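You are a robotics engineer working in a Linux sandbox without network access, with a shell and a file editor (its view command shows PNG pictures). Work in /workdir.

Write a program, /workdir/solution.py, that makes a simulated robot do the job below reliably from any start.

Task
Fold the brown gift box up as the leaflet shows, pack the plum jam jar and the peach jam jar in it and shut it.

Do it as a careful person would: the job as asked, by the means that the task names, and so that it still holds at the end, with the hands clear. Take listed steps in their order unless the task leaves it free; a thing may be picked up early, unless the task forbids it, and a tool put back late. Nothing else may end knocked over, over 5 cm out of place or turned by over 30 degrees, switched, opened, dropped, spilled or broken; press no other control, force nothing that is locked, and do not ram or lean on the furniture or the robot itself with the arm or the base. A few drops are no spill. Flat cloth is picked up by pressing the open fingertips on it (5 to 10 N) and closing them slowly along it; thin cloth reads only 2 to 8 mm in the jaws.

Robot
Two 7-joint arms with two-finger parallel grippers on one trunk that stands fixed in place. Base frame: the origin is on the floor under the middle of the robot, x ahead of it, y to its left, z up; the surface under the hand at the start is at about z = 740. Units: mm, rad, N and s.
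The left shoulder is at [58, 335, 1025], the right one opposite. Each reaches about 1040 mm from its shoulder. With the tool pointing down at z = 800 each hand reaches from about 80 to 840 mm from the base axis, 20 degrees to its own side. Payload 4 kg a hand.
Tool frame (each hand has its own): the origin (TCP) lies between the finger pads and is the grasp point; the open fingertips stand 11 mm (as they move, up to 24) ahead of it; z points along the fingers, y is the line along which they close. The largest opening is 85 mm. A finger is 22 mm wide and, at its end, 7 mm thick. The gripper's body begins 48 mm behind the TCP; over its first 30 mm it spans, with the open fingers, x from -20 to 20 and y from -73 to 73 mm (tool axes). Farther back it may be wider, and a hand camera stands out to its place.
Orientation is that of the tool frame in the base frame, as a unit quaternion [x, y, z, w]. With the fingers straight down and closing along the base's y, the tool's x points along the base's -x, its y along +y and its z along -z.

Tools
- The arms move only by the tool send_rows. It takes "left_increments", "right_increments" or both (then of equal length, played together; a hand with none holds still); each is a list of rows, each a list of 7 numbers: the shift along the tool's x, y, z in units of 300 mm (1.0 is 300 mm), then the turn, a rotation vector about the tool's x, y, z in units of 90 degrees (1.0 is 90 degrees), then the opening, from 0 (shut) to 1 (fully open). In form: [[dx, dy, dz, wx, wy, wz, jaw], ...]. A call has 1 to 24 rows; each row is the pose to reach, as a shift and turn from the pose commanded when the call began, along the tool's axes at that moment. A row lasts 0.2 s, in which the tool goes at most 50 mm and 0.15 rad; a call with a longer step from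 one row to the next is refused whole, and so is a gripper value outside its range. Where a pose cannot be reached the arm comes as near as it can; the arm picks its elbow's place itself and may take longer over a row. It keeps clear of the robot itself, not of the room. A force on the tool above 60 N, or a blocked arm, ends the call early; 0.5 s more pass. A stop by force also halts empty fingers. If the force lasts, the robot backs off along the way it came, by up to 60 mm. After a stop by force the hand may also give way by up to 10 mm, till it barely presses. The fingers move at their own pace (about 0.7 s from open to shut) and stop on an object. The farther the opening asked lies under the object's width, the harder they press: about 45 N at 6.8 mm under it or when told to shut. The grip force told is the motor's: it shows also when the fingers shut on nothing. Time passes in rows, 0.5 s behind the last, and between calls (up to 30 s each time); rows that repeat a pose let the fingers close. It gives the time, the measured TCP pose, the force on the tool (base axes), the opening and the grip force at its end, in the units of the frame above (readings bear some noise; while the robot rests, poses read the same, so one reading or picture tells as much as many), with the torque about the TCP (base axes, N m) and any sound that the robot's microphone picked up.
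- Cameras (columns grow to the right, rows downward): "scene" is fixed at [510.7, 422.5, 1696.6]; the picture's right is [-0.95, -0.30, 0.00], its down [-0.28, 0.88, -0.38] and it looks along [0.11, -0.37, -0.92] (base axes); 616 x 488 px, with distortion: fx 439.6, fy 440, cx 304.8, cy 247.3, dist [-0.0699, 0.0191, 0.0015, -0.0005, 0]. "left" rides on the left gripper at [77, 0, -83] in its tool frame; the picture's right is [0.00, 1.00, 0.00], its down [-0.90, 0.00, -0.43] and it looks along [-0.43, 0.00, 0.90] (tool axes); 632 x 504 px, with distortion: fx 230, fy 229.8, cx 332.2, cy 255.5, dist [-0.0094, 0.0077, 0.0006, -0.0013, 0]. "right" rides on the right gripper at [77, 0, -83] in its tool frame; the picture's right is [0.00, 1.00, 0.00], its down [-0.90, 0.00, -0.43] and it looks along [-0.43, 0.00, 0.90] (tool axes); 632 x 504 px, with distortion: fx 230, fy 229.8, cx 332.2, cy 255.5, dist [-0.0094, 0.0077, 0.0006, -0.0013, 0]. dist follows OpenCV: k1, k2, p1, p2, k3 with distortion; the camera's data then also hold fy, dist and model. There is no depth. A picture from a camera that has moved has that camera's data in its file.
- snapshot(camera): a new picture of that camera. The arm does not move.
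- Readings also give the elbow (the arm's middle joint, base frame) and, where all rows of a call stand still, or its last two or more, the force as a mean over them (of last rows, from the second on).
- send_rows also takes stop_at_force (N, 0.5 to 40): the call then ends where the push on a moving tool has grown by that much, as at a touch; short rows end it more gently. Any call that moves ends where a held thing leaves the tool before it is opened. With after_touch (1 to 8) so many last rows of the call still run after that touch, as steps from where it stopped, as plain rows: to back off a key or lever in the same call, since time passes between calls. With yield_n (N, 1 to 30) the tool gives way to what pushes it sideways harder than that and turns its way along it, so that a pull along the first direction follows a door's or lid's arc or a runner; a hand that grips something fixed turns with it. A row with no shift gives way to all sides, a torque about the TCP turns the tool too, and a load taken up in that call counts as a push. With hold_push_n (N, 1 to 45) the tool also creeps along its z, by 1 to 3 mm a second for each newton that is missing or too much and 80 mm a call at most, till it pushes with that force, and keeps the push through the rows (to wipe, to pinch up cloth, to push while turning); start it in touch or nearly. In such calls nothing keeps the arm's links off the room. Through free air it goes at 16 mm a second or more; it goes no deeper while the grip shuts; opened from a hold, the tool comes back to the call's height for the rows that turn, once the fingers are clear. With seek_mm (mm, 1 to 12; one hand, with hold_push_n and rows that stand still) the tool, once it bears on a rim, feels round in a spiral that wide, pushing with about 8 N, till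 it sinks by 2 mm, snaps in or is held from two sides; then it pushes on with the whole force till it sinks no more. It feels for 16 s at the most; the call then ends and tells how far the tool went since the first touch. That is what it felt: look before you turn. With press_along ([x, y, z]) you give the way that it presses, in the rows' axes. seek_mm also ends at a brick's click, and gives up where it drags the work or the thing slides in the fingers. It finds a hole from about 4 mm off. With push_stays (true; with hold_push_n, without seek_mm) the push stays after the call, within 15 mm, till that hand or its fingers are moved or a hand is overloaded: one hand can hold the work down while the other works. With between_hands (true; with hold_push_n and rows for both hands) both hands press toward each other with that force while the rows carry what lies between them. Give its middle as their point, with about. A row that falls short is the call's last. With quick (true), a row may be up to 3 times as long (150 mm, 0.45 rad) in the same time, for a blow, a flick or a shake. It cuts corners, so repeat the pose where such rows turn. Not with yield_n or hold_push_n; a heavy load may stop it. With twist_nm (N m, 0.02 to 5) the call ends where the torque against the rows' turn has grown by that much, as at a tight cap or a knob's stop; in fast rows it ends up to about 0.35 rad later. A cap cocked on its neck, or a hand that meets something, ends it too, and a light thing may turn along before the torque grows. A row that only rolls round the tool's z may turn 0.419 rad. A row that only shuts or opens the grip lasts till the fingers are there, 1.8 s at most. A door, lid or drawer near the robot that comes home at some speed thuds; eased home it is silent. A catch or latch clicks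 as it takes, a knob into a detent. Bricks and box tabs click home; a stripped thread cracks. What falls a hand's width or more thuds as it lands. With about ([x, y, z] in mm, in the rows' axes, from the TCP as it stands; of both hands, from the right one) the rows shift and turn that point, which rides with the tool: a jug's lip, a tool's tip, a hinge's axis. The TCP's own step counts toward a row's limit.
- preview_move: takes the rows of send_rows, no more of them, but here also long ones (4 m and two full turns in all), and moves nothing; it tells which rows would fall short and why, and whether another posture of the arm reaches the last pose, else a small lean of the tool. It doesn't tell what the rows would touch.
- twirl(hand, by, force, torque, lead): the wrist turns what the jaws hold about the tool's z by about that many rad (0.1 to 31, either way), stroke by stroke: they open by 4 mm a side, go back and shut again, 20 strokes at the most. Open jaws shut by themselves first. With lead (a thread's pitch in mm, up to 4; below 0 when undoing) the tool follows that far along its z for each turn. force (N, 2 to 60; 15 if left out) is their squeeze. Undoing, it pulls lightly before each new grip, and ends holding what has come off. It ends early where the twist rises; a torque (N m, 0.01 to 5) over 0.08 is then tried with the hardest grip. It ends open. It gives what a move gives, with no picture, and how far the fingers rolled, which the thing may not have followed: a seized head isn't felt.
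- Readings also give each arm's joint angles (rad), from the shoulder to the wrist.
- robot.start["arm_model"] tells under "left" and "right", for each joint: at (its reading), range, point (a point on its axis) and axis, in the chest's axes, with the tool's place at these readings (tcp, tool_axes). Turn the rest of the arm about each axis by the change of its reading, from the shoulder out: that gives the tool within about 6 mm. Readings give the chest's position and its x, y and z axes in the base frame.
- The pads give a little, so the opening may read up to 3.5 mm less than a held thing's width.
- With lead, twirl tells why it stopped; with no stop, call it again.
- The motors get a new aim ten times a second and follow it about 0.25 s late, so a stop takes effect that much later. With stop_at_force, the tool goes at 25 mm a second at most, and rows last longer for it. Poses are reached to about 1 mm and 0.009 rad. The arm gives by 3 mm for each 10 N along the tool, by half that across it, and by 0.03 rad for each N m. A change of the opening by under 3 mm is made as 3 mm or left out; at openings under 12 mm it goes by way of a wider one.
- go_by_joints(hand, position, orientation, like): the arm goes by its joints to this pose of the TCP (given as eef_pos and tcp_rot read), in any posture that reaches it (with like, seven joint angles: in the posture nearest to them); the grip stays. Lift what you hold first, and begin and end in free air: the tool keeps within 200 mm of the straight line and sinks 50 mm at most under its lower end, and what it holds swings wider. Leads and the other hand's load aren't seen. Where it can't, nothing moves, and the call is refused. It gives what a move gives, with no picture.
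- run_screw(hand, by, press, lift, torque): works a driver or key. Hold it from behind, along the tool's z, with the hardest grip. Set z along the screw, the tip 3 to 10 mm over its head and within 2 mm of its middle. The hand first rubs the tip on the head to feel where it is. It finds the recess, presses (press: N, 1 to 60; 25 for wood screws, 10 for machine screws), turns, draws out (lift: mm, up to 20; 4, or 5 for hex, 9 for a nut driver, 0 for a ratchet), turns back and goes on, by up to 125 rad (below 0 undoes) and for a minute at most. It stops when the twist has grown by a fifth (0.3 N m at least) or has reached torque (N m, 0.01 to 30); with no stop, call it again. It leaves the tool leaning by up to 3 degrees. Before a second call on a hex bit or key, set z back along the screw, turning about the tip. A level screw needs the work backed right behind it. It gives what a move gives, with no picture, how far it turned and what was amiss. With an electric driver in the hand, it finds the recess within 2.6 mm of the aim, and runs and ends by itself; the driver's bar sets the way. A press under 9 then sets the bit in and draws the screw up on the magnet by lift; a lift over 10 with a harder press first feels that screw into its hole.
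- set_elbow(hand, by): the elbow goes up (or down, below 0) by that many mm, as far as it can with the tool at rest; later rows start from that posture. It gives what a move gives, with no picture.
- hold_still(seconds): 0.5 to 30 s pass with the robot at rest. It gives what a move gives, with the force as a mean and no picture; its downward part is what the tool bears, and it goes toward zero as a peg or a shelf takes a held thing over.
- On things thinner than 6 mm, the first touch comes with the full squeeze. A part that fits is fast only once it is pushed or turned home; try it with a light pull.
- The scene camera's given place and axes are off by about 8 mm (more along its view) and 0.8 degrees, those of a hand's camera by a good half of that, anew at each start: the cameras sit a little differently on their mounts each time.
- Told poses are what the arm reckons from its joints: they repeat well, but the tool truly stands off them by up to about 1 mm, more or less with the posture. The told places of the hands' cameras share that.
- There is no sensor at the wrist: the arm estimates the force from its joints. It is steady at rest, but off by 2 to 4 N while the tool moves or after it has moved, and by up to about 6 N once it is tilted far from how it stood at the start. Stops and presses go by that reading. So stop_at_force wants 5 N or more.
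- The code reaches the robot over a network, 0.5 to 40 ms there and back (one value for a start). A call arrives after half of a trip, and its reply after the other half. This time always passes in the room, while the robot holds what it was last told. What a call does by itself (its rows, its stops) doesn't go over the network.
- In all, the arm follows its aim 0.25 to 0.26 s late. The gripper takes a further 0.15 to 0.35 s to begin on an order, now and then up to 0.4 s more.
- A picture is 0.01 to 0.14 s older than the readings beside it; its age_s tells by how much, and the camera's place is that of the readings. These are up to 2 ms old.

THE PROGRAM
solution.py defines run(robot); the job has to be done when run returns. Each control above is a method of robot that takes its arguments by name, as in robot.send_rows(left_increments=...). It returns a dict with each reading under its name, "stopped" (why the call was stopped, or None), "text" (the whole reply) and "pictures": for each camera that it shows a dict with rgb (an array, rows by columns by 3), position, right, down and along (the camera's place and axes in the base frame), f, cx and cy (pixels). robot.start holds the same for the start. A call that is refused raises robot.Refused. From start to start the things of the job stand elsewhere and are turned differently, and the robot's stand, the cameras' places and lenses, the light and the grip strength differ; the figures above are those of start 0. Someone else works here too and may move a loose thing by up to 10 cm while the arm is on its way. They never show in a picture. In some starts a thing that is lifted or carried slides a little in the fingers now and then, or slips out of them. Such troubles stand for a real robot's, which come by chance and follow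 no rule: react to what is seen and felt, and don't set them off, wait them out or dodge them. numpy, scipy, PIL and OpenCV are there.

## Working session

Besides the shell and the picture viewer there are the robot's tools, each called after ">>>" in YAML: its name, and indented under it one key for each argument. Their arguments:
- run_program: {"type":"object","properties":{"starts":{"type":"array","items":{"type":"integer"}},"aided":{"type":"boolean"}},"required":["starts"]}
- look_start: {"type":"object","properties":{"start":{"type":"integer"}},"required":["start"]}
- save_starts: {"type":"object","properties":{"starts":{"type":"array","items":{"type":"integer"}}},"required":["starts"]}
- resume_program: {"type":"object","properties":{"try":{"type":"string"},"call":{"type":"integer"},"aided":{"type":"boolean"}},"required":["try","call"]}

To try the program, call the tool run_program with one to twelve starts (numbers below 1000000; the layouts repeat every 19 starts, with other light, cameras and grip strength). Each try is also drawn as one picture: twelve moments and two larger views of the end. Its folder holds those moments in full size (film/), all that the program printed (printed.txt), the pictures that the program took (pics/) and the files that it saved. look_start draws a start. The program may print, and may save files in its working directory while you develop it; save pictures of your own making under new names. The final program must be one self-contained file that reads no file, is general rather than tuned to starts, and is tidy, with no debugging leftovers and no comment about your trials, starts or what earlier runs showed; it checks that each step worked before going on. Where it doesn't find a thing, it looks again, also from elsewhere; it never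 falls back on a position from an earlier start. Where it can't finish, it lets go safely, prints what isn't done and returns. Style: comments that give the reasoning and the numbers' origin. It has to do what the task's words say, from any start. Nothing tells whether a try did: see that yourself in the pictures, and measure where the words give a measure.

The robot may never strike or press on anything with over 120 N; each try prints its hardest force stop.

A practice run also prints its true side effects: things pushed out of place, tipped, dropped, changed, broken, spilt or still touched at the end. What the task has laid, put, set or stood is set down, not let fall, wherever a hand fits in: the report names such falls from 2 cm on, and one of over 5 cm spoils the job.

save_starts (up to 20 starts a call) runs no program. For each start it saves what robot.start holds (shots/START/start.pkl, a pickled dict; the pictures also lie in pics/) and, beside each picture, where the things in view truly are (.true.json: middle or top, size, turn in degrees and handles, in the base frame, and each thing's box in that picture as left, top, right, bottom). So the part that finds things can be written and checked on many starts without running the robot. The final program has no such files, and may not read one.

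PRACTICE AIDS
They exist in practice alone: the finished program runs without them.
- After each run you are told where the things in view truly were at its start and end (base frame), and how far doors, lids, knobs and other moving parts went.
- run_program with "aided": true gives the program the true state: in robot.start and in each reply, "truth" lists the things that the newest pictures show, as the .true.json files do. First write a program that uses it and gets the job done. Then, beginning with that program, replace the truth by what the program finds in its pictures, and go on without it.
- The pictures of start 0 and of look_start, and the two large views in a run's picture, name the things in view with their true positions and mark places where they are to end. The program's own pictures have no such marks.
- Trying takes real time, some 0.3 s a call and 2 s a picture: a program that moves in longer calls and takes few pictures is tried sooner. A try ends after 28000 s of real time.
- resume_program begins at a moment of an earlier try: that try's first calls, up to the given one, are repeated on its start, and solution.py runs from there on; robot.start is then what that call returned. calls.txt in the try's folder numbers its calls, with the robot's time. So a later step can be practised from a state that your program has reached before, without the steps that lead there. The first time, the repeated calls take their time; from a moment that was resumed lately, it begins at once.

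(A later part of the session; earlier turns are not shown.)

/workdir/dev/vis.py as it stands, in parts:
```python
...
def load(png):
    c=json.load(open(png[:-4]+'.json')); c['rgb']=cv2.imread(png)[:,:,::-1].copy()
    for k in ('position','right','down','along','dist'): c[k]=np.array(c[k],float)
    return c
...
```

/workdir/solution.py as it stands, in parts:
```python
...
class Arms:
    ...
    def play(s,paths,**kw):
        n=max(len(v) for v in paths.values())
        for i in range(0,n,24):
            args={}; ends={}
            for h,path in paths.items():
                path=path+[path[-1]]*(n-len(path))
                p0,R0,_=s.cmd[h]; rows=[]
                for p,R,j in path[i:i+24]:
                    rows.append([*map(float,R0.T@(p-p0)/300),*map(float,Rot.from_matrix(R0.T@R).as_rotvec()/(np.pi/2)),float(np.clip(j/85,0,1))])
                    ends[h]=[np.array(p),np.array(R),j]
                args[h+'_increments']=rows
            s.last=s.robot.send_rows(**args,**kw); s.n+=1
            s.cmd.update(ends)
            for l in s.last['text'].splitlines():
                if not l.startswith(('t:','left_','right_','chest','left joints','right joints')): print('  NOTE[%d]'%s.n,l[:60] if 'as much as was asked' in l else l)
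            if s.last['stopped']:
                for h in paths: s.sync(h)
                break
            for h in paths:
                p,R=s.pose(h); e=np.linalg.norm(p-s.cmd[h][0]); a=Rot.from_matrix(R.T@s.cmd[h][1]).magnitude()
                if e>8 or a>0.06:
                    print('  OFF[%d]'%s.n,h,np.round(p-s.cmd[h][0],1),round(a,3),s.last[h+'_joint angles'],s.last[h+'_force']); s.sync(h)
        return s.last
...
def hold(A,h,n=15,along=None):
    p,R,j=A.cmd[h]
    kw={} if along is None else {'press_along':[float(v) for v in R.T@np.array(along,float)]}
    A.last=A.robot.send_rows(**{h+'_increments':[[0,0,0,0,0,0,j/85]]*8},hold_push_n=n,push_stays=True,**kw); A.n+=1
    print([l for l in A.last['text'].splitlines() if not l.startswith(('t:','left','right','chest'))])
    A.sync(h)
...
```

View /workdir/view/a.png

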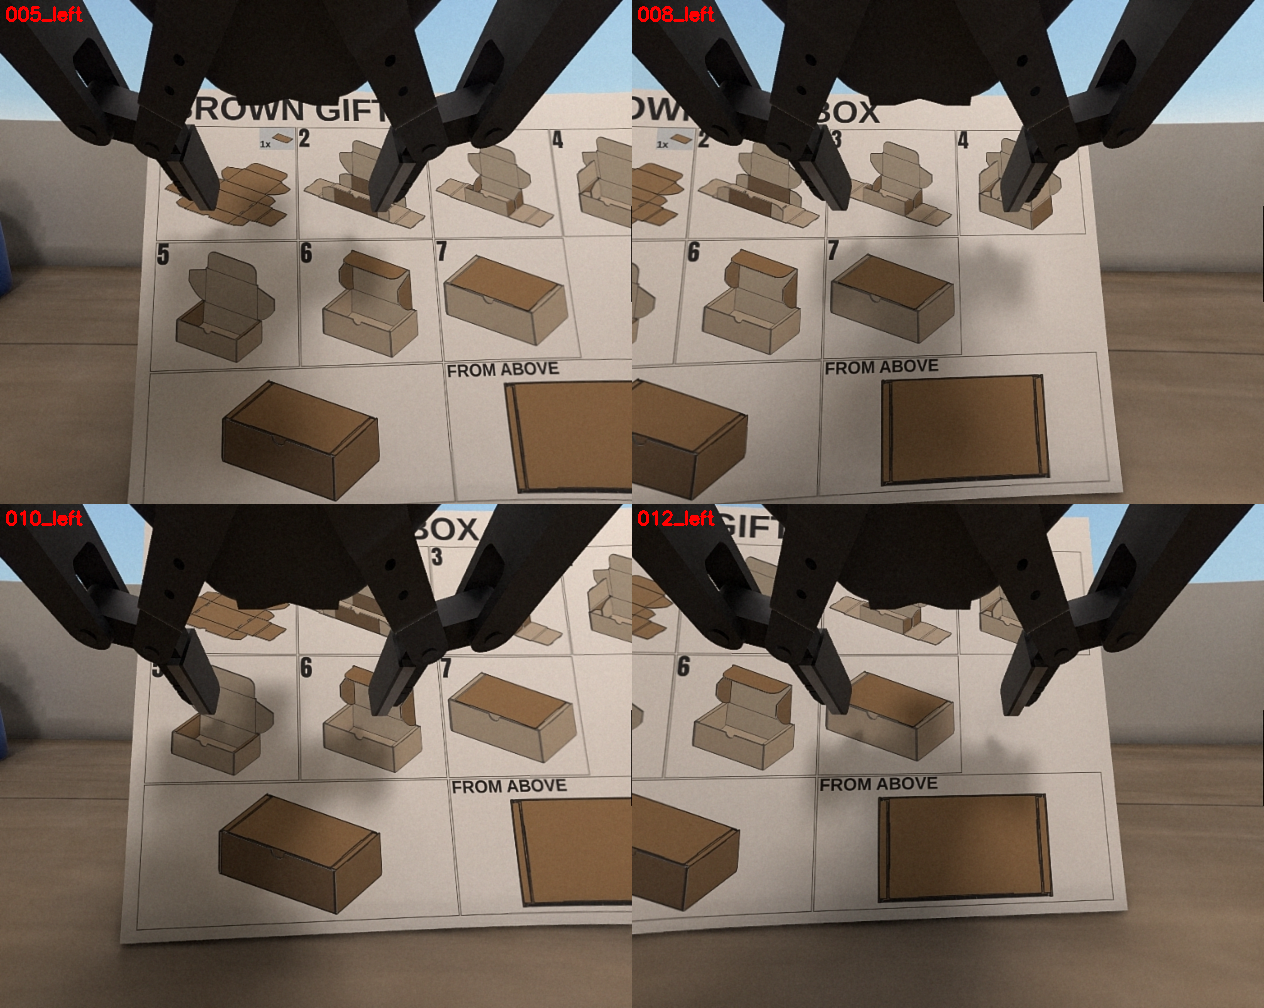

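View /workdir/view/b.png

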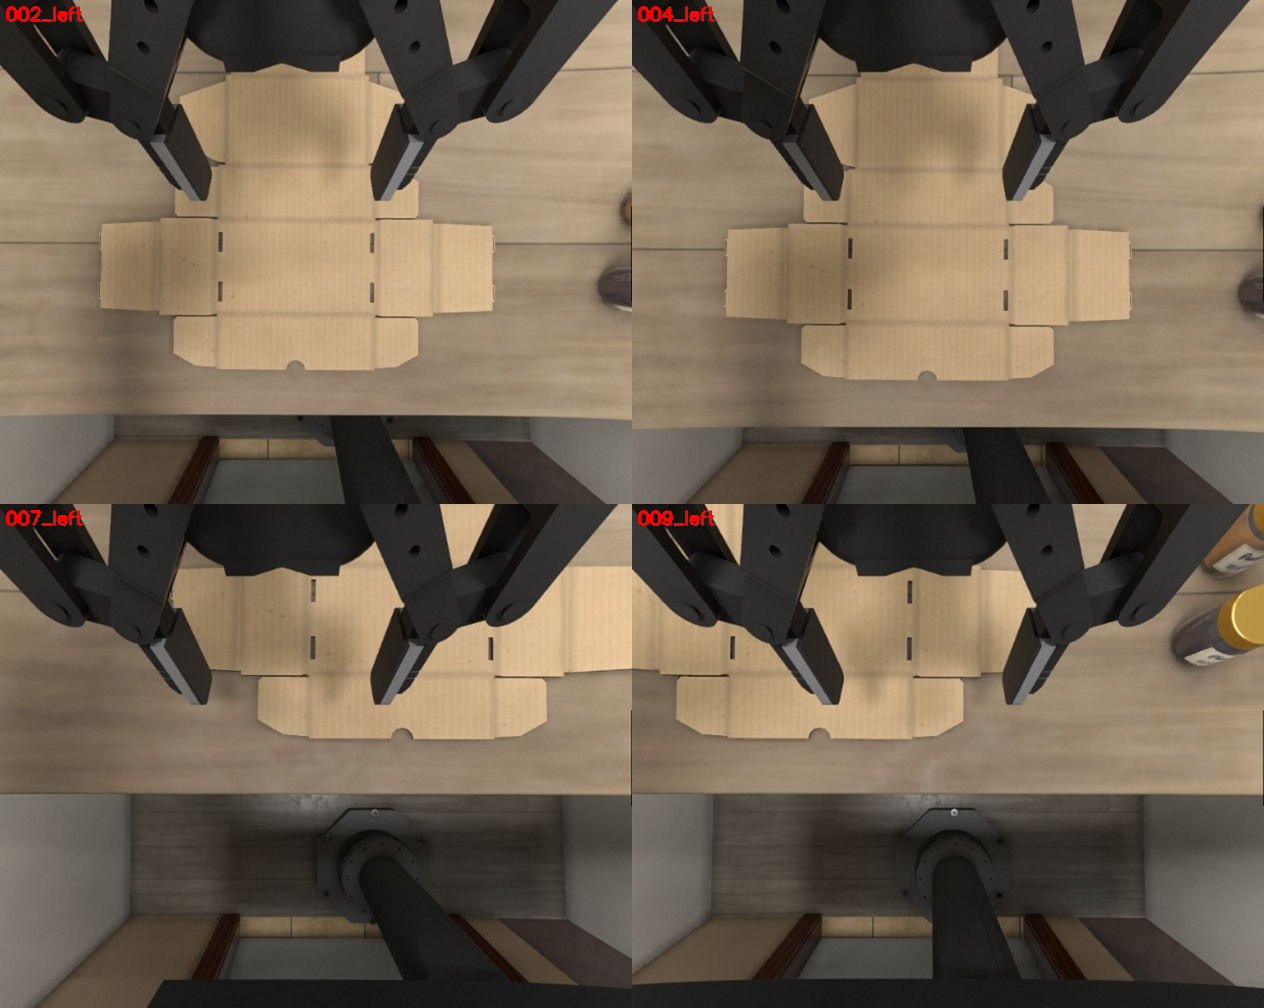

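View /workdir/view/c.png

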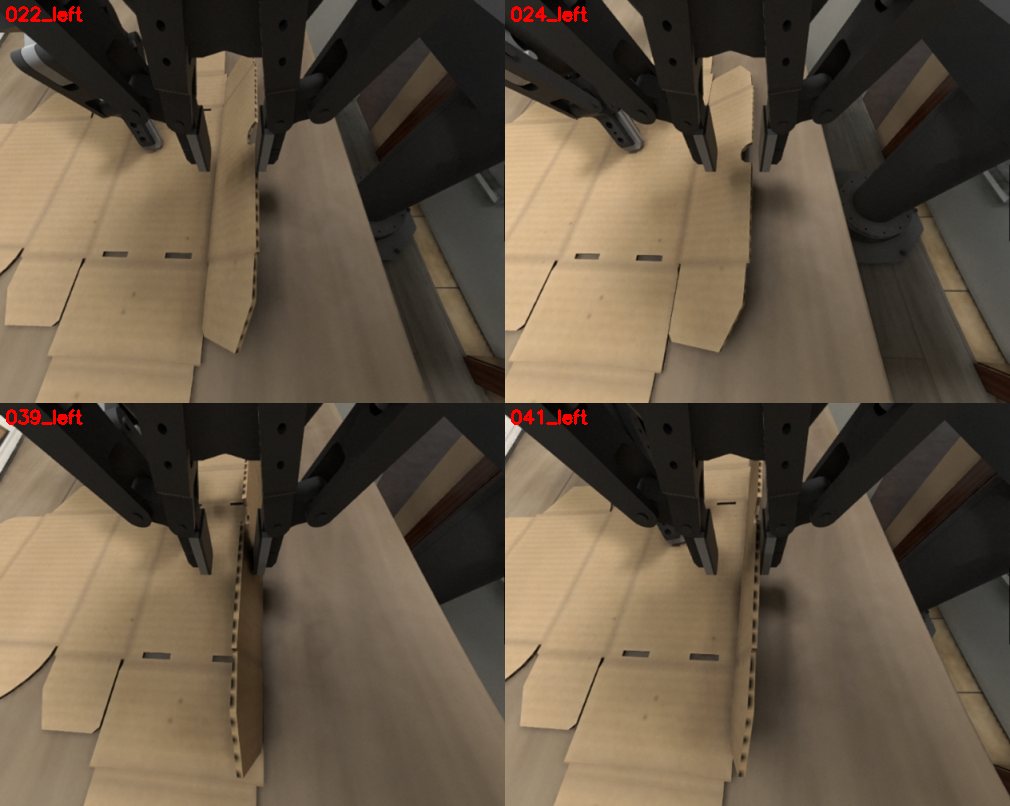

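```bash
cd /workdir && cut -c1-250 runs/014_start3/printed.txt; python3 -c "
import pickle,json,numpy as np
s=pickle.load(open('shots/3/start.pkl','rb'))
print(s.keys())
print(json.dumps(s['arm_model'])[:2500])
print(s['text'][-600:])
for i in range(19):
    T={}
    for c in ['scene','left','right']:
        for t in json.load(open(f'shots/{i}/pics/000_{c}.true.json'))['things']: T[t['name']]=t
    print(i,[(n[:8],t.get('centre'),t.get('yaw')) for n,t in T.items() if 'brown' not in n or n=='brown gift box'])
"
```

```text
free cmd-meas [ 0.3 -0.5 -0.2] rot [-0.002  0.002  0.001] F [0.2, 0.8, 3.1] T [-0.02, 0.2, 0.22] 80.6 0.1 [572.  196.7 757.9] [-0.143, 1.002, -0.724, 1.529, 0.782, 0.918, 2.306]
3 cmd-meas [-0.4 -0.1 -0.2] rot [-0.002  0.002  0.001] F [0.6, 0.9, 2.8] T [-0.09, 0.13, 0.14] 80.6 0.0 [572.7 196.3 755.9] [-0.143, 1.005, -0.721, 1.529, 0.785, 0.915, 2.304]
2 cmd-meas [-0.5 -0.2 -0.9] rot [-0.002  0.004  0.001] F [1.6, 1.0, 6.1] T [-0.19, 0.18, 0.25] 80.6 1.1 [572.8 196.4 755.6] [-0.143, 1.005, -0.721, 1.531, 0.785, 0.909, 2.302]
1 cmd-meas [-0.5 -0.2 -1.9] rot [-0.002  0.004  0.001] F [1.5, 1.0, 6.2] T [-0.18, 0.2, 0.22] 80.6 0.4 [572.8 196.4 755.6] [-0.143, 1.005, -0.721, 1.531, 0.785, 0.909, 2.302]
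0 cmd-meas [-0.5  0.  -2.7] rot [-0.002  0.006  0.001] F [1.5, 1.0, 7.8] T [-0.17, 0.2, 0.25] 80.9 1.0 [572.8 196.2 755.4] [-0.141, 1.005, -0.719, 1.532, 0.787, 0.909, 2.3]
-1 cmd-meas [-0.5 -0.1 -3.6] rot [-0.002  0.006  0.001] F [0.9, 1.1, 9.4] T [-0.11, 0.19, 0.24] 81.3 2.8 [572.8 196.3 755.3] [-0.141, 1.005, -0.719, 1.532, 0.787, 0.909, 2.3]
 [8] {'': ([572.0, 196.0, 741.0], -90.0, 0)}
drag cmd-meas [-1.9  0.6 -3.7] rot [-0.002  0.008  0.001] F [3.2, 0.2, 8.5] T [-0.15, 0.02, 0.33] 81.3 2.3 [534.2 195.6 755.4] [-0.145, 0.948, -0.709, 1.677, 0.808, 0.827, 2.217]
 [10] {'': ([539.0, 196.0, 741.0], -90.0, 0)}
rot cmd-meas [-1.4 -0.5 -3.8] rot [-0.003  0.005  0.005] F [2.0, 1.2, 8.8] T [0.12, 0.17, 0.1] 80.6 2.3 [533.7 196.7 755.5] [-0.082, 0.904, -0.588, 1.679, 0.684, 0.771, 1.792]
 [12] {'': ([538.0, 195.0, 741.0], -90.0, 0)}
rot+ cmd-meas [-1.5 -1.9 -3.7] rot [-0.006  0.006 -0.005] F [0.8, 4.8, 11.6] T [-0.06, 0.26, 0.17] 80.9 3.3 [503.8  98.1 755.4] [0.079, 0.955, -0.695, 1.642, 0.785, 0.845, 2.03]
 [14] {'': ([524.0, 129.0, 742.0], -94.0, 0)}
press cmd-meas [-1.1 -1.  -6.9] rot [-0.01   0.008 -0.003] F [0.8, 4.6, 16.6] T [0.2, 0.24, 0.15] 82.1 7.2 [503.4  97.2 754.6] [0.086, 0.955, -0.689, 1.642, 0.789, 0.843, 2.023]
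  OFF[16] left [4.1 1.2 6.9] 0.015 [0.086, 0.951, -0.688, 1.649, 0.794, 0.836, 2.018] [5.6, 3.4, 16.6]
[-3, 0, 0] cmd-meas [0. 0. 0.] rot [0. 0. 0.] F [5.6, 3.4, 16.6] T [0.14, 0.2, 0.09] 81.7 6.3 [503.4  97.4 754.6] [0.086, 0.951, -0.688, 1.649, 0.794, 0.836, 2.018]
[0, 0, 0] cmd-meas [-1.1 -0.7 -6.5] rot [-0.006 -0.002 -0.   ] F [4.2, 7.7, 28.7] T [0.09, 0.39, -0.06] 82.5 14.0 [503.4  96.9 754.2] [0.089, 0.955, -0.686, 1.642, 0.792, 0.843, 2.019]
[0, 3, 0] cmd-meas [-1.4  1.5 -6.4] rot [-0.    -0.002 -0.   ] F [3.9, 3.2, 27.9] T [0.41, 0.29, 0.0] 83.2 13.1 [503.7  97.7 754.1] [0.082, 0.955, -0.689, 1.648, 0.792, 0.834, 2.021]
[0, 0, 0] cmd-meas [-1.1 -0.3 -6.3] rot [-0.008 -0.002 -0.   ] F [3.3, 5.7, 27.9] T [0.64, 0.05, -0.09] 82.8 12.9 [503.4  96.5 754. ] [0.093, 0.955, -0.684, 1.641, 0.792, 0.845, 2.018]
[0, -3, 0] cmd-meas [-1.1 -2.8 -6.2] rot [-0.012  0.    -0.002] F [3.8, 9.4, 28.2] T [0.68, 0.18, 0.03] 83.2 16.1 [503.4  96.  753.9] [0.098, 0.955, -0.682, 1.641, 0.794, 0.846, 2.012]
[0, 0, 0] cmd-meas [-1.   0.2 -6.3] rot [-0.012  0.004 -0.002] F [4.1, 4.6, 28.2] T [0.69, 0.24, 0.11] 83.2 12.7 [503.3  96.  754. ] [0.098, 0.953, -0.681, 1.646, 0.798, 0.841, 2.009]
 [22] {'': ([524.0, 129.0, 741.0], -94.0, 0)}
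dict_keys(['stopped', 'text', 't', 'left_eef_pos', 'left_tcp_rot', 'left_force', 'left_ft_torque', 'left_opening', 'left_grip_force', 'left_joint angles', 'left_elbow', 'right_eef_pos', 'right_tcp_rot', 'right_force', 'right_ft_torque', 'right_opening', 'right_grip_force', 'right_joint angles', 'right_elbow', 'chest position', 'chest axes', 'pictures', 'arm_model'])
{"left": {"at": [-0.51522, 0.49236, -1.04336, 1.56905, 0.43563, 1.33256, 2.55918], "range": [[-3.05433, 3.05433], [-2.19911, 2.19911], [-3.05433, 3.05433], [0.03491, 2.53073], [-3.05433, 3.05433], [-2.04204, 2.04204], [-3.05433, 3.05433]], "point": [[60.0, 330.0, -128.4], [57.4, 334.7, 0.0], [140.8, 389.2, 185.4], [224.7, 433.0, 373.4], [391.4, 316.8, 326.7], [477.3, 260.2, 301.7], [477.3, 260.3, 134.2]], "axis": [[0.0, 0.0, -1.0], [-0.4927, 0.8702, 0.0], [0.4114, 0.2329, 0.8812], [0.4146, 0.8132, -0.4085], [0.8124, -0.533, -0.2364], [0.5489, 0.8359, 0.0017], [0.0006, 0.0017, -1.0]], "slides": [false, false, false, false, false, false, false], "tcp": [477.4, 260.5, -7.8], "tool_axes": [[-1.0, -0.0015, -0.0006], [-0.0015, 1.0, 0.0017], [0.0006, 0.0017, -1.0]]}, "right": {"at": [-0.24051, 0.58207, -0.88453, 1.48004, 0.45047, 1.29643, 2.45638], "range": [[-3.05433, 3.05433], [-2.19911, 2.19911], [-3.05433, 3.05433], [0.03491, 2.53073], [-3.05433, 3.05433], [-2.04204, 2.04204], [-3.05433, 3.05433]], "point": [[60.0, -330.0, -128.4], [58.7, -335.2, 0.0], [169.5, -369.0, 175.7], [278.8, -391.6, 354.2], [430.8, -259.4, 300.4], [509.5, -194.5, 271.6], [508.6, -193.5, 104.2]], "axis": [[0.0, 0.0, 1.0], [0.2382, 0.9712, 0.0], [-0.534, 0.1309, -0.8353], [-0.4767, 0.7693, 0.4253], [-0.7438, -0.6109, 0.2712], [-0.6331, 0.774, 0.007], [0.0047, -0.0052, 1.0]], "slides": [false, false, false, false, false, false, false], "tcp":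 [507.9, -192.8, -37.9], "tool_axes": [[-1.0, -0.0004, 0.0047], [-0.0003, 1.0, 0.0052], [-0.0047, 0.0052, -1.0]]}}
0.0]
left_force: [0.0, 0.0, 0.0]
left_ft_torque: [0.0, 0.0, 0.0]
left_opening: 85.1
left_grip_force: 0.1
left_joint angles: [-0.515, 0.492, -1.044, 1.569, 0.436, 1.333, 2.559]
left_elbow: [225.0, 433.0, 1397.9]
right_eef_pos: [507.9, -192.9, 986.8]
right_tcp_rot: [0.0, 1.0, 0.003, -0.003]
right_force: [0.0, 0.0, 0.0]
right_ft_torque: [0.0, 0.0, 0.0]
right_opening: 85.1
right_grip_force: 0.1
right_joint angles: [-0.241, 0.583, -0.885, 1.48, 0.45, 1.297, 2.456]
right_elbow: [279.0, -391.9, 1378.9]
chest position: [-0.1, 0.0, 1024.7]
chest axes: [[1.0, 0.0, 0.0], [0.0, 1.0, 0.0], [0.0, 0.0, 1.0]]
0 [('brown gi', [523.0, 163.0, 741.0], -51.0), ('plum jam', [575.0, -193.0, 763.0], -53.0), ('peach ja', [650.0, -180.0, 763.0], -90.0)]
1 [('brown gi', [499.0, 26.0, 741.0], -97.0), ('plum jam', [463.0, -220.0, 763.0], -100.0), ('peach ja', [598.0, -261.0, 763.0], -111.0)]
2 [('brown gi', [539.0, 201.0, 741.0], -121.0), ('plum jam', [466.0, -216.0, 763.0], -109.0), ('peach ja', [571.0, -211.0, 763.0], -77.0)]
3 [('brown gi', [572.0, 196.0, 741.0], -90.0), ('plum jam', [549.0, -171.0, 763.0], -87.0), ('peach ja', [636.0, -196.0, 763.0], -86.0)]
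4 [('brown gi', [482.0, 148.0, 741.0], -10.0), ('plum jam', [473.0, -42.0, 763.0], -63.0), ('peach ja', [550.0, -80.0, 763.0], -90.0), ('gift box', [856.0, 309.0, 873.0], -87.0)]
5 [('brown gi', [602.0, 122.0, 741.0], -127.0), ('plum jam', [573.0, -239.0, 763.0], -90.0), ('peach ja', [646.0, -245.0, 763.0], -87.0)]
6 [('brown gi', [532.0, 122.0, 741.0], -58.0), ('plum jam', [522.0, -129.0, 763.0], -92.0), ('peach ja', [591.0, -130.0, 763.0], -90.0)]
7 [('brown gi', [561.0, 184.0, 741.0], -85.0), ('plum jam', [511.0, -149.0, 763.0], -68.0), ('peach ja', [647.0, -91.0, 763.0], -71.0)]
8 [('brown gi', [462.0, 11.0, 741.0], -109.0), ('plum jam', [490.0, -238.0, 763.0], -85.0), ('peach ja', [595.0, -239.0, 763.0], -106.0)]
9 [('brown gi', [558.0, 132.0, 741.0], -123.0), ('plum jam', [512.0, -206.0, 763.0], -82.0), ('peach ja', [587.0, -202.0, 763.0], -74.0)]
10 [('brown gi', [415.0, 189.0, 741.0], -98.0), ('plum jam', [357.0, -161.0, 763.0], -84.0), ('peach ja', [476.0, -112.0, 763.0], -92.0)]
11 [('brown gi', [610.0, 213.0, 741.0], -120.0), ('plum jam', [541.0, -97.0, 763.0], -97.0), ('peach ja', [639.0, -162.0, 763.0], -104.0)]
12 [('brown gi', [551.0, -33.0, 741.0], -54.0), ('plum jam', [529.0, -266.0, 763.0], -124.0), ('peach ja', [621.0, -261.0, 763.0], -94.0)]
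13 [('brown gi', [517.0, 136.0, 741.0], -99.0), ('plum jam', [453.0, -160.0, 763.0], -112.0), ('peach ja', [600.0, -118.0, 763.0], -58.0)]
14 [('brown gi', [496.0, 129.0, 741.0], -114.0), ('plum jam', [518.0, -163.0, 763.0], -79.0), ('peach ja', [597.0, -106.0, 763.0], -112.0)]
15 [('brown gi', [559.0, 3.0, 741.0], -59.0), ('plum jam', [538.0, -201.0, 763.0], -101.0), ('peach ja', [646.0, -244.0, 763.0], -77.0)]
16 [('brown gi', [502.0, 161.0, 741.0], -128.0), ('plum jam', [475.0, -194.0, 763.0], -75.0), ('peach ja', [595.0, -191.0, 763.0], -113.0)]
17 [('brown gi', [518.0, 139.0, 741.0], -60.0), ('plum jam', [510.0, -91.0, 763.0], -80.0), ('peach ja', [569.0, -162.0, 763.0], -95.0)]
18 [('brown gi', [558.0, 70.0, 742.0], -88.0), ('plum jam', [505.0, -254.0, 763.0], -82.0), ('peach ja', [590.0, -243.0, 763.0], -87.0)]
```

```bash
cd /workdir && cat runs/*/printed.txt | grep -v "^left_\|^right_\|^chest\|^t:" | grep -i "reach\|command\|push\|stopp" | cut -c1-420 | sed 's/[0-9]\+\(\.[0-9]*\)\?/N/g' | sort | uniq -c | sort -rn | head -30; head -30 runs/011_start3/calls.txt | cut -c1-200; tail -12 runs/012_start3/printed.txt | cut -c1-300
```

```text
      4 STOPPED stopped in row N (left hand): the force on the tool changed by as much as was asked; the commanded pose now lies on the row's line, as far along as the tool got
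      4   NOTE[N] stopped in row N (left hand): the force on the tool changed by as much as was asked; the commanded pose now lies on the row's line, as far along as the tool got
      2   NOTE[N] right hand out of reach, approached as far as the arm can: row N (row N: joint N at its end (N is at the shoulder); short by N mm and N rad)
      2   NOTE[N] left hand out of reach, approached as far as the arm can: row N (row N: joint N at its end (N is at the shoulder); short by N mm and N rad)
      1 table t=N | l p=[N, N, N] F=[N, N, N] o=N g=N | r p=[N, -N, N] F=[-N, -N, -N] o=N g=N stopped in row N (left hand): the force on the tool changed by as much as was asked; the commanded pose now lies on the row's line, as far along as the tool got {'stopped in row N (left hand)': "the force on the tool changed by as much as was asked; the commanded pose now lies on the 
      1 table t=N | l p=[N, N, N] F=[N, -N, N] o=N g=N | r p=[N, N, N] F=[-N, -N, N] o=N g=N stopped in row N (left hand): the force on the tool changed by as much as was asked; the commanded pose now lies on the row's line, as far along as the tool got {'stopped in row N (left hand)': "the force on the tool changed by as much as was asked; the commanded pose now lies on the r
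      1 stopped in row N (left hand): the force on the tool changed by as much as was asked; the commanded pose now lies on the row's line, as far along as the tool got
      1 edge t=N | l p=[N, N, N] F=[N, N, N] o=N g=N | r p=[N, N, N] F=[N, -N, N] o=N g=N stopped in row N (left hand): the force on the tool changed by as much as was asked; the commanded pose now lies on the row's line, as far along as the tool got {'stopped in row N (left hand)': "the force on the tool changed by as much as was asked; the commanded pose now lies on the ro
      1 dict_keys(['stopped', 'text', 't', 'left_eef_pos', 'left_tcp_rot', 'left_force', 'left_ft_torque', 'left_opening', 'left_grip_force', 'left_joint angles', 'left_elbow', 'right_eef_pos', 'right_tcp_rot', 'right_force', 'right_ft_torque', 'right_opening', 'right_grip_force', 'right_joint angles', 'right_elbow', "right joints allow a turn about the tool's z of", 'chest position', 'chest axes', 'truth', 'pictures'])
      1 card t=N | l p=[N, N, N] F=[N, N, N] o=N g=N | r p=[N, -N, N] F=[N, -N, -N] o=N g=N stopped in row N (left hand): the force on the tool changed by as much as was asked; the commanded pose now lies on the row's line, as far along as the tool got {'stopped in row N (left hand)': "the force on the tool changed by as much as was asked; the commanded pose now lies on the ro
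      1   NOTE[N] stopped in row N (left hand): the held thing left the tool; the commanded pose is now the measured one
1 3.1 s send_rows
2 6.3 s send_rows
3 9.4 s send_rows
4 11.1 s send_rows
5 14.5 s send_rows
6 16.1 s send_rows
7 18.2 s send_rows
8 19.0 s send_rows
9 20.5 s send_rows
10 22.6 s send_rows
11 24.7 s send_rows
12 26.9 s send_rows
13 26.9 s snapshot
14 29.1 s send_rows
15 29.1 s snapshot
16 30.1 s send_rows
17 30.1 s snapshot
18 30.9 s send_rows
19 32.3 s send_rows
20 33.7 s send_rows
21 33.7 s snapshot
22 34.9 s send_rows
23 34.9 s snapshot
24 37.3 s send_rows
25 37.3 s snapshot
26 38.4 s send_rows
27 38.5 s snapshot
28 40.8 s send_rows
29 40.9 s snapshot
30 42.0 s send_rows
on [13] l [-29.1 -69.9  35.7] F [ 0.2 -3.   1.2] o 29.3 1.8 other F [ 3.9  3.4 29.7]
 [14] {'': ([592.0, 199.0, 741.0], -94.0, 0), 'front wall': 69.2}
off [15] l [-30.2 -93.9  35.9] F [-1.5  0.9  1.3] o 29.3 0.6 other F [ 4.1  3.3 29.8]
 [16] {'': ([592.0, 199.0, 741.0], -94.0, 0), 'front wall': 44.7}
on [17] l [-29.5 -56.1  36.6] F [-0.8 -2.5  4.7] o 29.6 0.7 other F [ 3.9  3.4 29.6]
 [18] {'': ([592.0, 199.0, 741.0], -94.0, 0), 'front wall': 82.2}
off [19] l [-30.4 -79.4  35.7] F [-1.7  0.7  1.1] o 29.3 0.3 other F [ 4.   3.2 29.8]
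 [20] {'': ([592.0, 199.0, 741.0], -94.0, 0), 'front wall': 60.5}
on [21] l [-28.5 -41.5  37.4] F [-0.4 -5.8  2.9] o 29.6 2.2 other F [ 3.9  3.3 29.7]
 [22] {'': ([592.0, 199.0, 741.0], -94.0, 0), 'front wall': 102.8}
off [23] l [-29.9 -63.6  36.4] F [-0.7  0.2  1.7] o 29.3 0.1 other F [ 3.9  3.4 29.9]
 [24] {'': ([592.0, 199.0, 741.0], -94.0, 0), 'front wall': 75.3}
```

```bash
mkdir -p /workdir/dev && cd /workdir && cat > dev/lib1.py <<'EOF'
import numpy as np, cv2
from scipy.spatial.transform import Rotation as Rot

HANDS = ('left', 'right')
TABLE = 740.0
DOWN = np.array([0., 0., -1.])

def vec(*v):
    return np.array(v if len(v) > 1 else v[0], float)
def unit(v):
    v = np.asarray(v, float); return v / np.linalg.norm(v)
def turn(axis, deg):
    return Rot.from_rotvec(unit(axis) * np.radians(deg)).as_matrix()
def rotz(deg):
    return turn((0, 0, 1), deg)
def sind(a): return np.sin(np.radians(a))
def cosd(a): return np.cos(np.radians(a))
def tool(z, x):
    z = unit(z); x = vec(x); x = unit(x - z * (x @ z))
    return np.column_stack([x, np.cross(z, x), z])
def lean(ax, ay):
    """tool z for a hand whose wrist is displaced towards (ax, ay), in degrees"""
    a = np.hypot(ax, ay)
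    return DOWN if a < 1e-9 else vec(-sind(a) * ax / a, -sind(a) * ay / a, -cosd(a))
def tip_ahead(jaw):
    return np.sqrt(57 ** 2 - (jaw / 2 - 5.5) ** 2) - 32.7

def split(hand, R):
    axis = np.cross(DOWN, R[:, 2]); s = np.linalg.norm(axis)
    tilt = axis / s * np.arctan2(s, -R[2, 2]) if s > 1e-9 else np.zeros(3)
    x = Rot.from_rotvec(-tilt).apply(R[:, 0])
    az = np.degrees(np.arctan2(x[1], x[0]))
    return tilt, ((az - 135) % 360 + 135 if hand == 'left' else (az + 135) % 360 - 135)
def join(tilt, az):
    return Rot.from_rotvec(tilt).as_matrix() @ tool(DOWN, (cosd(az), sind(az), 0))

class Pose:
    def __init__(s, p, R, jaw): s.p, s.R, s.jaw = vec(p), np.array(R), float(jaw)
    def moved(s, d=(0, 0, 0), jaw=None): return Pose(s.p + vec(d), s.R, s.jaw if jaw is None else jaw)
    def back(s, d, jaw=None): return s.moved(-d * s.R[:, 2], jaw)
    def about(s, c, axis, deg, jaw=None):
        T = turn(axis, deg); return Pose(c + T @ (s.p - c), T @ s.R, s.jaw if jaw is None else jaw)

class Frame:
    def __init__(s, x, y, yaw): s.c = vec(x, y, TABLE); s.yaw = yaw; s.R = rotz(yaw)
    def p(s, *v): return s.c + s.R @ vec(*v)
    def d(s, *v): return s.R @ vec(*v)
    def inv(s, p): return (vec(p) - s.c) @ s.R
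    def tip(s, at, z, x, jaw=0, toward=None):
        """pose with the middle of the fingertips at `at`; with toward: the pad's tip of the finger on that side"""
        R = s.R @ tool(z, x); off = vec(0, 0, tip_ahead(jaw))
        if toward is not None: off[1] = np.sign(R[:, 1] @ s.d(toward)) * jaw / 2
        return Pose(s.p(at) - R @ off, R, jaw)

def line(a, b, step=45, dturn=0.14):
    rv = Rot.from_matrix(a.R.T @ b.R).as_rotvec()
    n = max(1, int(np.ceil(np.linalg.norm(b.p - a.p) / step)), int(np.ceil(np.linalg.norm(rv) / dturn)))
    return [Pose(a.p + (b.p - a.p) * k / n, a.R @ Rot.from_rotvec(rv * k / n).as_matrix(), b.jaw) for k in range(1, n + 1)]

def swing(hand, a, b, step=45):
    (t0, a0), (t1, a1) = split(hand, a.R), split(hand, b.R)
    n = max(1, int(np.ceil(np.linalg.norm(b.p - a.p) / step)), int(np.ceil(np.linalg.norm(t1 - t0) / 0.13)))
    spare = np.degrees(np.sqrt(max(0.135 ** 2 - (np.linalg.norm(t1 - t0) / n) ** 2, 0)) * 0.7) * n
    roll = a1 - a0 - np.clip(a1 - a0, -spare, spare)
    m = int(np.ceil(abs(roll) / 22)); out = []; az = a0
    for k in range(n + 1):
        f = k / n; p = a.p + (b.p - a.p) * f; t = t0 + (t1 - t0) * f
        if k:
            az += (a1 - a0 - roll) / n; out.append(Pose(p, join(t, az), b.jaw))
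        if k == n // 2:
            for _ in range(m):
                az += roll / m; out.append(Pose(p, join(t, az), b.jaw))
    return out

class Rig:
    def __init__(s, robot):
        s.robot = robot; s.now = robot.start; s.n = 0; s.heard = []
        s.aim = {h: s.pose(h) for h in HANDS}
    def pose(s, h):
        return Pose(s.now[h + '_eef_pos'], Rot.from_quat(s.now[h + '_tcp_rot']).as_matrix(), min(85, s.now[h + '_opening']))
    def force(s, h): return vec(s.now[h + '_force'])
    def sync(s, h):
        q = s.pose(h); s.aim[h] = Pose(q.p, q.R, s.aim[h].jaw)
    def send(s, paths, **kw):
        rows = {}
        for h, path in paths.items():
            a = s.aim[h]
            rows[h + '_increments'] = [[*map(float, a.R.T @ (q.p - a.p) / 300), *map(float, Rot.from_matrix(a.R.T @ q.R).as_rotvec() / (np.pi / 2)), float(np.clip(q.jaw / 85, 0, 1))] for q in path]
        if 'press_along' in kw: kw['press_along'] = [float(v) for v in s.aim[next(iter(paths))].R.T @ unit(kw['press_along'])]
        s.now = s.robot.send_rows(**rows, **kw); s.n += 1
        for h, path in paths.items(): s.aim[h] = path[-1]
        text = s.now['text']
        for l in text.splitlines():
            if not l.startswith(('t:', 'left_', 'right_', 'chest', 'left joints', 'right joints', 'truth')): print('  NOTE[%d]' % s.n, l[:230])
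        for h in HANDS:
            if s.now['stopped'] or (h in paths and ('hold_push_n' in kw or h + ' hand out of reach' in text)): s.sync(h)
        return not s.now['stopped'] and 'out of reach' not in text
    def play(s, paths, **kw):
        n = max(map(len, paths.values()))
        paths = {h: p + [p[-1]] * (n - len(p)) for h, p in paths.items()}
        i = 0; tries = 0
        while i < n:
            ok = s.send({h: p[i:i + 24] for h, p in paths.items()}, **kw)
            if not ok:
                why = s.now['stopped'] or ''
                if 'left the tool' in why and tries < 4:
                    tries += 1
                    k = min(n - 1, i + int(why.split('row ')[1].split()[0]) - 1)
                    lead = {h: line(s.aim[h], p[k]) for h, p in paths.items()}
                    m = max(map(len, lead.values()))
                    paths = {h: lead[h] + [lead[h][-1]] * (m - len(lead[h])) + p[k + 1:] for h, p in paths.items()}
                    i = 0; n = max(map(len, paths.values())); continue
                return False
            i += 24
        return True
    def route(s, h, way, step=45, start=None):
        out = []; a = start or s.aim[h]
        for b in way:
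            out += line(a, b, step); a = b
        return out
    def go(s, h, *way, step=45, **kw):
        return s.play({h: s.route(h, way, step)}, **kw)
    def transit(s, h, b, z=None, back=0, step=45):
        """rows: up to height z (TCP), across, down to b by way of a point `back` behind it"""
        a = s.aim[h]; pre = b.back(back)
        z = max(a.p[2], pre.p[2]) if z is None else z
        up = a.moved((0, 0, max(0, z - a.p[2]))); over = pre.moved((0, 0, max(0, z - pre.p[2])))
        out = (line(a, up) if z > a.p[2] + 1 else []) + swing(h, up, over)
        if z > pre.p[2] + 1: out += line(over, pre)
        return out + (line(pre, b, step) if back else [])
    def press(s, h, newtons, along=DOWN, rows=6):
        return s.send({h: [s.aim[h]] * rows}, hold_push_n=newtons, push_stays=True, press_along=along)
    def snap(s, cam):
        s.shot = s.robot.snapshot(camera=cam); s.n += 1
        return s.shot['pictures'][cam]

# ---- development aids
KNOWN = {}
def truth(A, cam='scene', tag=''):
    A.snap(cam)
    T = {t['name'].replace('brown gift box', '').strip(): t for t in A.shot['truth']}
    KNOWN.update(T)
    sh = lambda k: ''.join(w[0] for w in k.split()).upper() if k != 'lid' else 'LID'
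    b = T.get('')
    print('TRUTH', tag, '[%d]' % A.n, cam, (b['centre'], b['yaw'], b['tilt']) if b else None, {sh(k): t['now'] for k, t in T.items() if 'now' in t and abs(t['now']) > 0.9})
    return T
PIV = {'front wall': (0, -54), 'back wall': (0, 54), 'left outer wall': (-93, 0), 'right outer wall': (93, 0)}
def boxof(T):
    b = T['']; B = Frame(b['centre'][0], b['centre'][1], b['yaw'])
    P = [(0, 0)]; Q = [b['centre'][:2]]
    for k, v in PIV.items():
        if k in T: P.append(v); Q.append(T[k]['pivot'][:2])
    for k, sg in (('left', -1), ('right', 1)):
        if k + ' inner wall' in T and k + ' outer wall' in T and abs(T[k + ' outer wall']['now']) < 3 and abs(T[k + ' inner wall']['now']) < 3:
            P.append((sg * 163, 0)); Q.append(T[k + ' inner wall']['pivot'][:2])
            P.append((sg * 194, 0)); Q.append(T[k + ' inner wall']['centre'][:2])
    P = np.array(P, float); Q = np.array(Q, float); p = P - P.mean(0); q = Q - Q.mean(0)
    w = (p ** 2).sum()
    yaw = b['yaw']
    if w > 0:
        y2 = np.degrees(np.arctan2((p[:, 0] * q[:, 1] - p[:, 1] * q[:, 0]).sum(), (p * q).sum()))
        yaw = (y2 * w + yaw * 3300) / (w + 3300)
    c = Q.mean(0) - rotz(yaw)[:2, :2] @ P.mean(0)
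    return Frame(c[0], c[1], yaw)
def st(A, B, tag='', hands=HANDS):
    out = '%s [%d] t=%s' % (tag, A.n, A.now['t'])
    for h in hands:
        q = A.pose(h)
        out += ' | %s tip%s d%s F%s o%.1f g%.0f' % (h[0], np.round(B.inv(q.p + q.R[:, 2] * tip_ahead(A.aim[h].jaw)), 1), np.round(B.R.T @ (A.aim[h].p - q.p), 1), np.round(B.R.T @ A.force(h), 1), A.now[h + '_opening'], A.now[h + '_grip_force'])
    print(out)
def jt(A, h): print('   joints', h, A.now[h + '_joint angles'], A.now[h + '_elbow'])
np.set_printoptions(suppress=True, linewidth=200)
EOF
cat > dev/e5.py <<'EOF'
def drag(A,B,G):
    pts={'left':(-125,0),'right':(125,0)}; cam={'left':(0,-1,0),'right':(0,-1,0)}
    at=lambda F,h,z: F.tip((*pts[h],z),DOWN,B.R.T@F.R.T@B.R@vec(0,-1,0) if 0 else F.R.T@vec(-1,0,0))
    A.play({h:A.transit(h,at(B,h,8),back=40,step=20) for h in HANDS}); st(A,B,'above')
    A.play({h:A.route(h,[at(B,h,-4)],5) for h in HANDS}); st(A,B,'pressed')
    n=int(max(np.linalg.norm(G.c-B.c)+125*np.radians(abs(G.yaw-B.yaw)),1)/15)+1
    Fs=[Frame(*(B.c+(G.c-B.c)*k/n)[:2],B.yaw+(G.yaw-B.yaw)*k/n) for k in range(1,n+1)]
    A.play({h:[at(F,h,-4) for F in Fs] for h in HANDS}); st(A,G,'dragged')
    A.play({h:A.route(h,[at(G,h,6),at(G,h,120)]) for h in HANDS})
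def run(robot):
    A=Rig(robot)
    B=boxof(truth(A,'left')); print(B.c,B.yaw)
    drag(A,B,Frame(490,230,-90))
    B=boxof(truth(A,'left')); print(B.c,B.yaw)
    # holder
    H=B.tip((10,0,6),lean(20,-18),(0,-1,0))
    j=30; n=vec(-sind(19),cosd(19),0)   # outward normal of the left wing's far edge
    def W(at,jaw=j,tilt=6,nn=n): return B.tip(at,lean(*(nn[:2]*tilt)),np.cross(nn,(0,0,-1)),jaw,toward=nn)
    e=vec(-99,208.1,0)
    A.play({'right':A.transit('right',H,back=40,step=20),'left':A.transit('left',W(e+n*8+(0,0,1.5)),back=40,step=20)}); st(A,B,'ready'); jt(A,'left'); jt(A,'right')
    A.press('right',25); st(A,B,'hold')
    A.snap('left')
    for d in (2,0,-2,-4):
        A.go('left',W(e+n*d+(0,0,0.8))); st(A,B,'poke %d'%d,['left'])
    r=208.1-54-4
    for a in (5,12,25):
        A.go('left',W((-99+1.3,54+r*cosd(a),0.8+r*sind(a))),step=10); st(A,B,'arc %d'%a,['left']); truth(A,'left')
EOF
cat dev/lib1.py dev/e5.py > solution.py
```

```text
(no output)
```

>>> run_program:
  starts: [3]
  aided: true

```text
start 3: the program ran to its end; ended at 22 s after 19 calls; force stops 0; side effects: gift box is still touched; gift box left dust is still touched; picture: runs/015_start3/film.png
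truly, at the start (base frame, mm): brown gift box middle [572.0, 196.0, 741.0], turned -90.0 degrees; plum jam jar middle [549.0, -171.0, 763.0], turned -87.0 degrees; brown gift box inside top [576.0, 196.0, 743.0], turned -90.0 degrees; peach jam jar middle [636.0, -196.0, 763.0], turned -86.0 degrees; brown gift box left front ear middle [488.0, 310.0, 741.0], turned to -0.0 degrees (shut 90.0, open 0.0); brown gift box front wall middle [487.0, 197.0, 741.0], turned to 0.0 degrees (shut 90.0, open 0.0); brown gift box left outer wall middle [573.0, 321.0, 741.0], turned to -0.0 degrees (shut 90.0, open 0.0); brown gift box left wall top middle [573.0, 356.0, 741.0], turned to 0.0 degrees (shut 90.0, open 0.0); brown gift box left inner wall middle [573.0, 390.0, 741.0], turned to 0.0 degrees (shut 90.0, open 0.0); brown gift box right inner wall middle [571.0, 2.0, 741.0], turned to 0.0 degrees (shut 90.0, open 0.0); brown gift box right front ear middle [487.0, 83.0, 741.0], turned to -0.0 degrees (shut 90.0, open 0.0); brown gift box left back ear middle [657.0, 310.0, 741.0], turned to 0.0 degrees (shut 90.0, open 0.0); brown gift box back wall middle [658.0, 196.0, 741.0], turned to -0.0 degrees (shut 90.0, open 0.0); brown gift box right wall top middle [571.0, 36.0, 741.0], turned to 0.0 degrees (shut 90.0, open 0.0); brown gift box right outer wall middle [571.0, 71.0, 741.0], turned to -0.0 degrees (shut 90.0, open 0.0); brown gift box right back ear middle [656.0, 82.0, 741.0], turned to 0.0 degrees (shut 90.0, open 0.0)
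truly, at the end (base frame, mm): brown gift box middle [507.0, 227.0, 741.0], turned -89.0 degrees; plum jam jar middle [549.0, -171.0, 763.0], turned -87.0 degrees; brown gift box inside top [511.0, 227.0, 743.0], turned -89.0 degrees; peach jam jar middle [636.0, -196.0, 763.0], turned -86.0 degrees; brown gift box left lid wing middle [664.0, 336.0, 787.0], turned to 4.4 degrees (shut 90.0, open 0.0); brown gift box front wall middle [422.0, 225.0, 742.0], turned to 0.0 degrees (shut 90.0, open 0.0); brown gift box back wall middle [591.0, 229.0, 750.0], turned to 15.7 degrees (shut 90.0, open 0.0); brown gift box tuck flap middle [736.0, 232.0, 826.0], turned to 0.0 degrees (shut 90.0, open 0.0); brown gift box lid middle [667.0, 231.0, 785.0], turned to 14.9 degrees (shut 90.0, open 0.0); brown gift box right outer wall middle [510.0, 102.0, 742.0], turned to 0.0 degrees (shut 90.0, open 0.0); brown gift box right front ear middle [425.0, 112.0, 742.0], turned to 0.0 degrees (shut 90.0, open 0.0); brown gift box left back ear middle [587.0, 343.0, 750.0], turned to 0.0 degrees (shut 90.0, open 0.0); brown gift box right back ear middle [592.0, 115.0, 750.0], turned to 0.0 degrees (shut 90.0, open 0.0); brown gift box right wall top middle [510.0, 67.0, 742.0], turned to 0.6 degrees (shut 90.0, open 0.0); brown gift box left outer wall middle [504.0, 352.0, 742.0], turned to 0.0 degrees (shut 90.0, open 0.0); brown gift box left front ear middle [420.0, 339.0, 742.0], turned to 0.0 degrees (shut 90.0, open 0.0)
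truly, parts that move: brown gift box left front ear turns from 90 (shut) to 0 (open) degrees: -0 at the start, -0 to -0 on the way, 0 at the end; brown gift box front wall turns from 90 (shut) to 0 (open) degrees: 0 at the start, 0 to 0 on the way, 0 at the end; brown gift box left outer wall turns from 90 (shut) to 0 (open) degrees: -0 at the start, -0 to -0 on the way, 0 at the end; brown gift box left wall top turns from 90 (shut) to 0 (open) degrees: 0 at the start, 0 to 0.5 on the way, 0.5 at the end; brown gift box left inner wall turns from 90 (shut) to 0 (open) degrees: 0 at the start, 0 to 0 on the way, 0 at the end; brown gift box right inner wall turns from 90 (shut) to 0 (open) degrees: 0 at the start, 0 to 0 on the way, 0 at the end; brown gift box right front ear turns from 90 (shut) to 0 (open) degrees: -0 at the start, -0 to -0 on the way, 0 at the end; brown gift box left back ear turns from 90 (shut) to 0 (open) degrees: 0 at the start, 0 to 0 on the way, 0 at the end
TRUTH  [1] left ([572.0, 196.0, 741.0], -90.0, 0) {}
[572.11111111 196.11111111 740.        ] -90.29842998677611
above [2] t=3.2 | l tip[-124.9   -0.1    8. ] d[-0.   0.1  0. ] F[-0.3  0.7  1.9] o0.0 g26 | r tip[125.2   0.7   8. ] d[-0.2 -0.6  0. ] F[ 1.2 -0.8  0. ] o0.0 g17
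pressed [3] t=4.4 | l tip[-124.6    0.     2.6] d[-0.4 -0.  -6.6] F[-1.3 -3.1 16.8] o0.0 g23 | r tip[125.3   0.4   1.5] d[-0.3 -0.3 -5.5] F[ 1.9 -1.5  7.2] o0.0 g23
dragged [4] t=6.1 | l tip[-122.5    5.     2.7] d[-2.4 -4.8 -6.7] F[ 3.3  5.4 13. ] o0.0 g23 | r tip[125.3   3.8   1.6] d[-0.3 -3.6 -5.6] F[1.9 3.2 7.7] o0.0 g23
TRUTH  [6] left ([505.0, 225.0, 742.0], -89.0, 0) {}
[505.11111111 225.         740.        ] -88.80474717454338
ready [7] t=14.3 | l tip[-96.2 201.8   2.9] d[-0.6 -0.3  0.1] F[0.2 0.2 3.2] o30.0 g0 | r tip[10.1 -0.1  6.1] d[-0.1  0.1 -0.1] F[1.  2.  0.1] o0.0 g18
   joints left [0.195, 1.21, 0.653, 0.808, -0.642, 1.379, -1.642] [449.1, 260.0, 1169.8]
   joints right [0.661, 0.991, -0.422, 1.443, 0.939, 0.415, 1.477] [339.9, -119.0, 1257.9]
hold [8] t=16.0 | l tip[-96.7 201.4   3.4] d[-0.1  0.1 -0.4] F[0.2 0.2 3.1] o30.0 g0 | r tip[8.  1.7 4.4] d[0. 0. 0.] F[ 7.8 -4.6 24.3] o0.0 g17
poke 2 [10] t=16.8 | l tip[-95.1 197.2   3.7] d[ 0.3 -1.2 -1.4] F[-1.3  4.2  2.8] o30.4 g1
poke 0 [11] t=17.5 | l tip[-94.9 196.8   4.2] d[ 0.7 -2.6 -1.9] F[-2.4  7.1  2.9] o30.8 g3
poke -2 [12] t=18.3 | l tip[-94.8 196.5   4.5] d[ 1.2 -4.1 -2.2] F[-3.5  9.   2.3] o31.2 g4
poke -4 [13] t=19.0 | l tip[-94.8 196.2   6.2] d[ 1.8 -5.6 -3.9] F[-4.  11.5  2.2] o31.5 g6
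arc 5 [14] t=20.0 | l tip[-95.1 194.8  18.7] d[ 2.1 -4.9 -3.3] F[-3.2 11.4  2.1] o31.5 g5
TRUTH  [15] left ([507.0, 227.0, 741.0], -89.0, 0) {'LLW': 2.4, 'BW': 3.5, 'LID': 4.1}
arc 12 [16] t=20.9 | l tip[-95.  191.3  37.3] d[ 2.  -4.2 -3.8] F[-2.8  8.6  2.9] o31.2 g5
TRUTH  [17] left ([507.0, 227.0, 741.0], -89.0, 0) {'LLW': 4.5, 'BW': 7.5, 'LID': 8.5}
arc 25 [18] t=22.3 | l tip[-95.1 179.9  68.5] d[ 2.2 -3.7 -2.7] F[-2.4  8.1  2.3] o31.2 g4
TRUTH  [19] left ([507.0, 227.0, 741.0], -89.0, 0) {'LLW': 4.4, 'BW': 15.7, 'LID': 14.9}
```

```bash
cd /workdir && cat > dev/e6.py <<'EOF'
def ear_pose(B,sy,th,jaw,sx=-1,beta=45,X=103,u=26,dz=0):
    U=vec(0,sy*cosd(th),sind(th)); O=vec(sx,0,0)
    return B.tip(vec(sx*X,sy*54,1.5+dz)+u*U,-(cosd(beta)*O+sind(beta)*U),-sind(beta)*O+cosd(beta)*U,jaw)
def bend(A,B,sy,th0,th1,h='left',grip=True,end=None):
    q=ear_pose(B,sy,th0,20)
    A.play({h:A.transit(h,q,back=60,step=20)}); st(A,B,'fork',[h]); jt(A,h)
    A.snap(h)
    q=ear_pose(B,sy,th0,3); q.jaw=0
    A.go(h,q,q); st(A,B,'pinch',[h])
    def arc(a,b): 
        out=[]
        for t in np.linspace(a,b,int(abs(b-a)/7)+2)[1:]:
            q=ear_pose(B,sy,t,3,dz=-1); q.jaw=0; out.append(q)
        return out
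    A.play({h:arc(th0,th1)}); st(A,B,'bent',[h]); jt(A,h); print(A.now[h+'_ft_torque']); truth(A,'scene')
    end=end or th1-28
    A.play({h:arc(th1,end)}); st(A,B,'eased',[h])
    q=ear_pose(B,sy,end,20)
    A.go(h,A.aim[h].moved(jaw=20)); A.go(h,q.back(70)); st(A,B,'left it',[h])
def run(robot):
    A=Rig(robot); A.n=19; A.aim['left'].jaw=30; A.aim['right'].jaw=0
    B=Frame(507,227,-89)
    j=30
    def W(pol,r):
        s=np.interp(pol,[25,60],[19,0]); nn=vec(-sind(s),cosd(s),0)
        return B.tip((-98,54+r*cosd(pol),0.8+r*sind(pol)),lean(*(nn[:2]*6)),np.cross(nn,(0,0,-1)),j,toward=nn)
    # the aim is not known after a resume: it lay 3.7 mm inside and 2.7 below
    A.aim['left']=A.aim['left'].moved(B.d(2.2,-3.7,-2.7))
    R=lambda p: np.interp(p,[25,75],[152,140])
    for pols in ([30,35,40,45,50],[55,60,65,70,75],[80,85,90,95,99]):
        A.go('left',*[W(p,R(p)) for p in pols]); st(A,B,'arc %d'%pols[-1])
    truth(A,'scene'); A.snap('left')
    A.go('left',*[W(p,140) for p in (90,80,70,62)],W(62,185)); st(A,B,'off')
    A.go('right',A.aim['right'].back(20),A.aim['right'].back(20).moved((0,-150,100)))
    T=truth(A,'scene'); B=boxof(T)
    A.go('left',A.aim['left'].moved((-60,120,30)))
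    bend(A,B,1,T['back wall']['now'],116)
    truth(A,'scene'); A.snap('left')
EOF
cat dev/lib1.py dev/e6.py > solution.py
```

```text
(no output)
```

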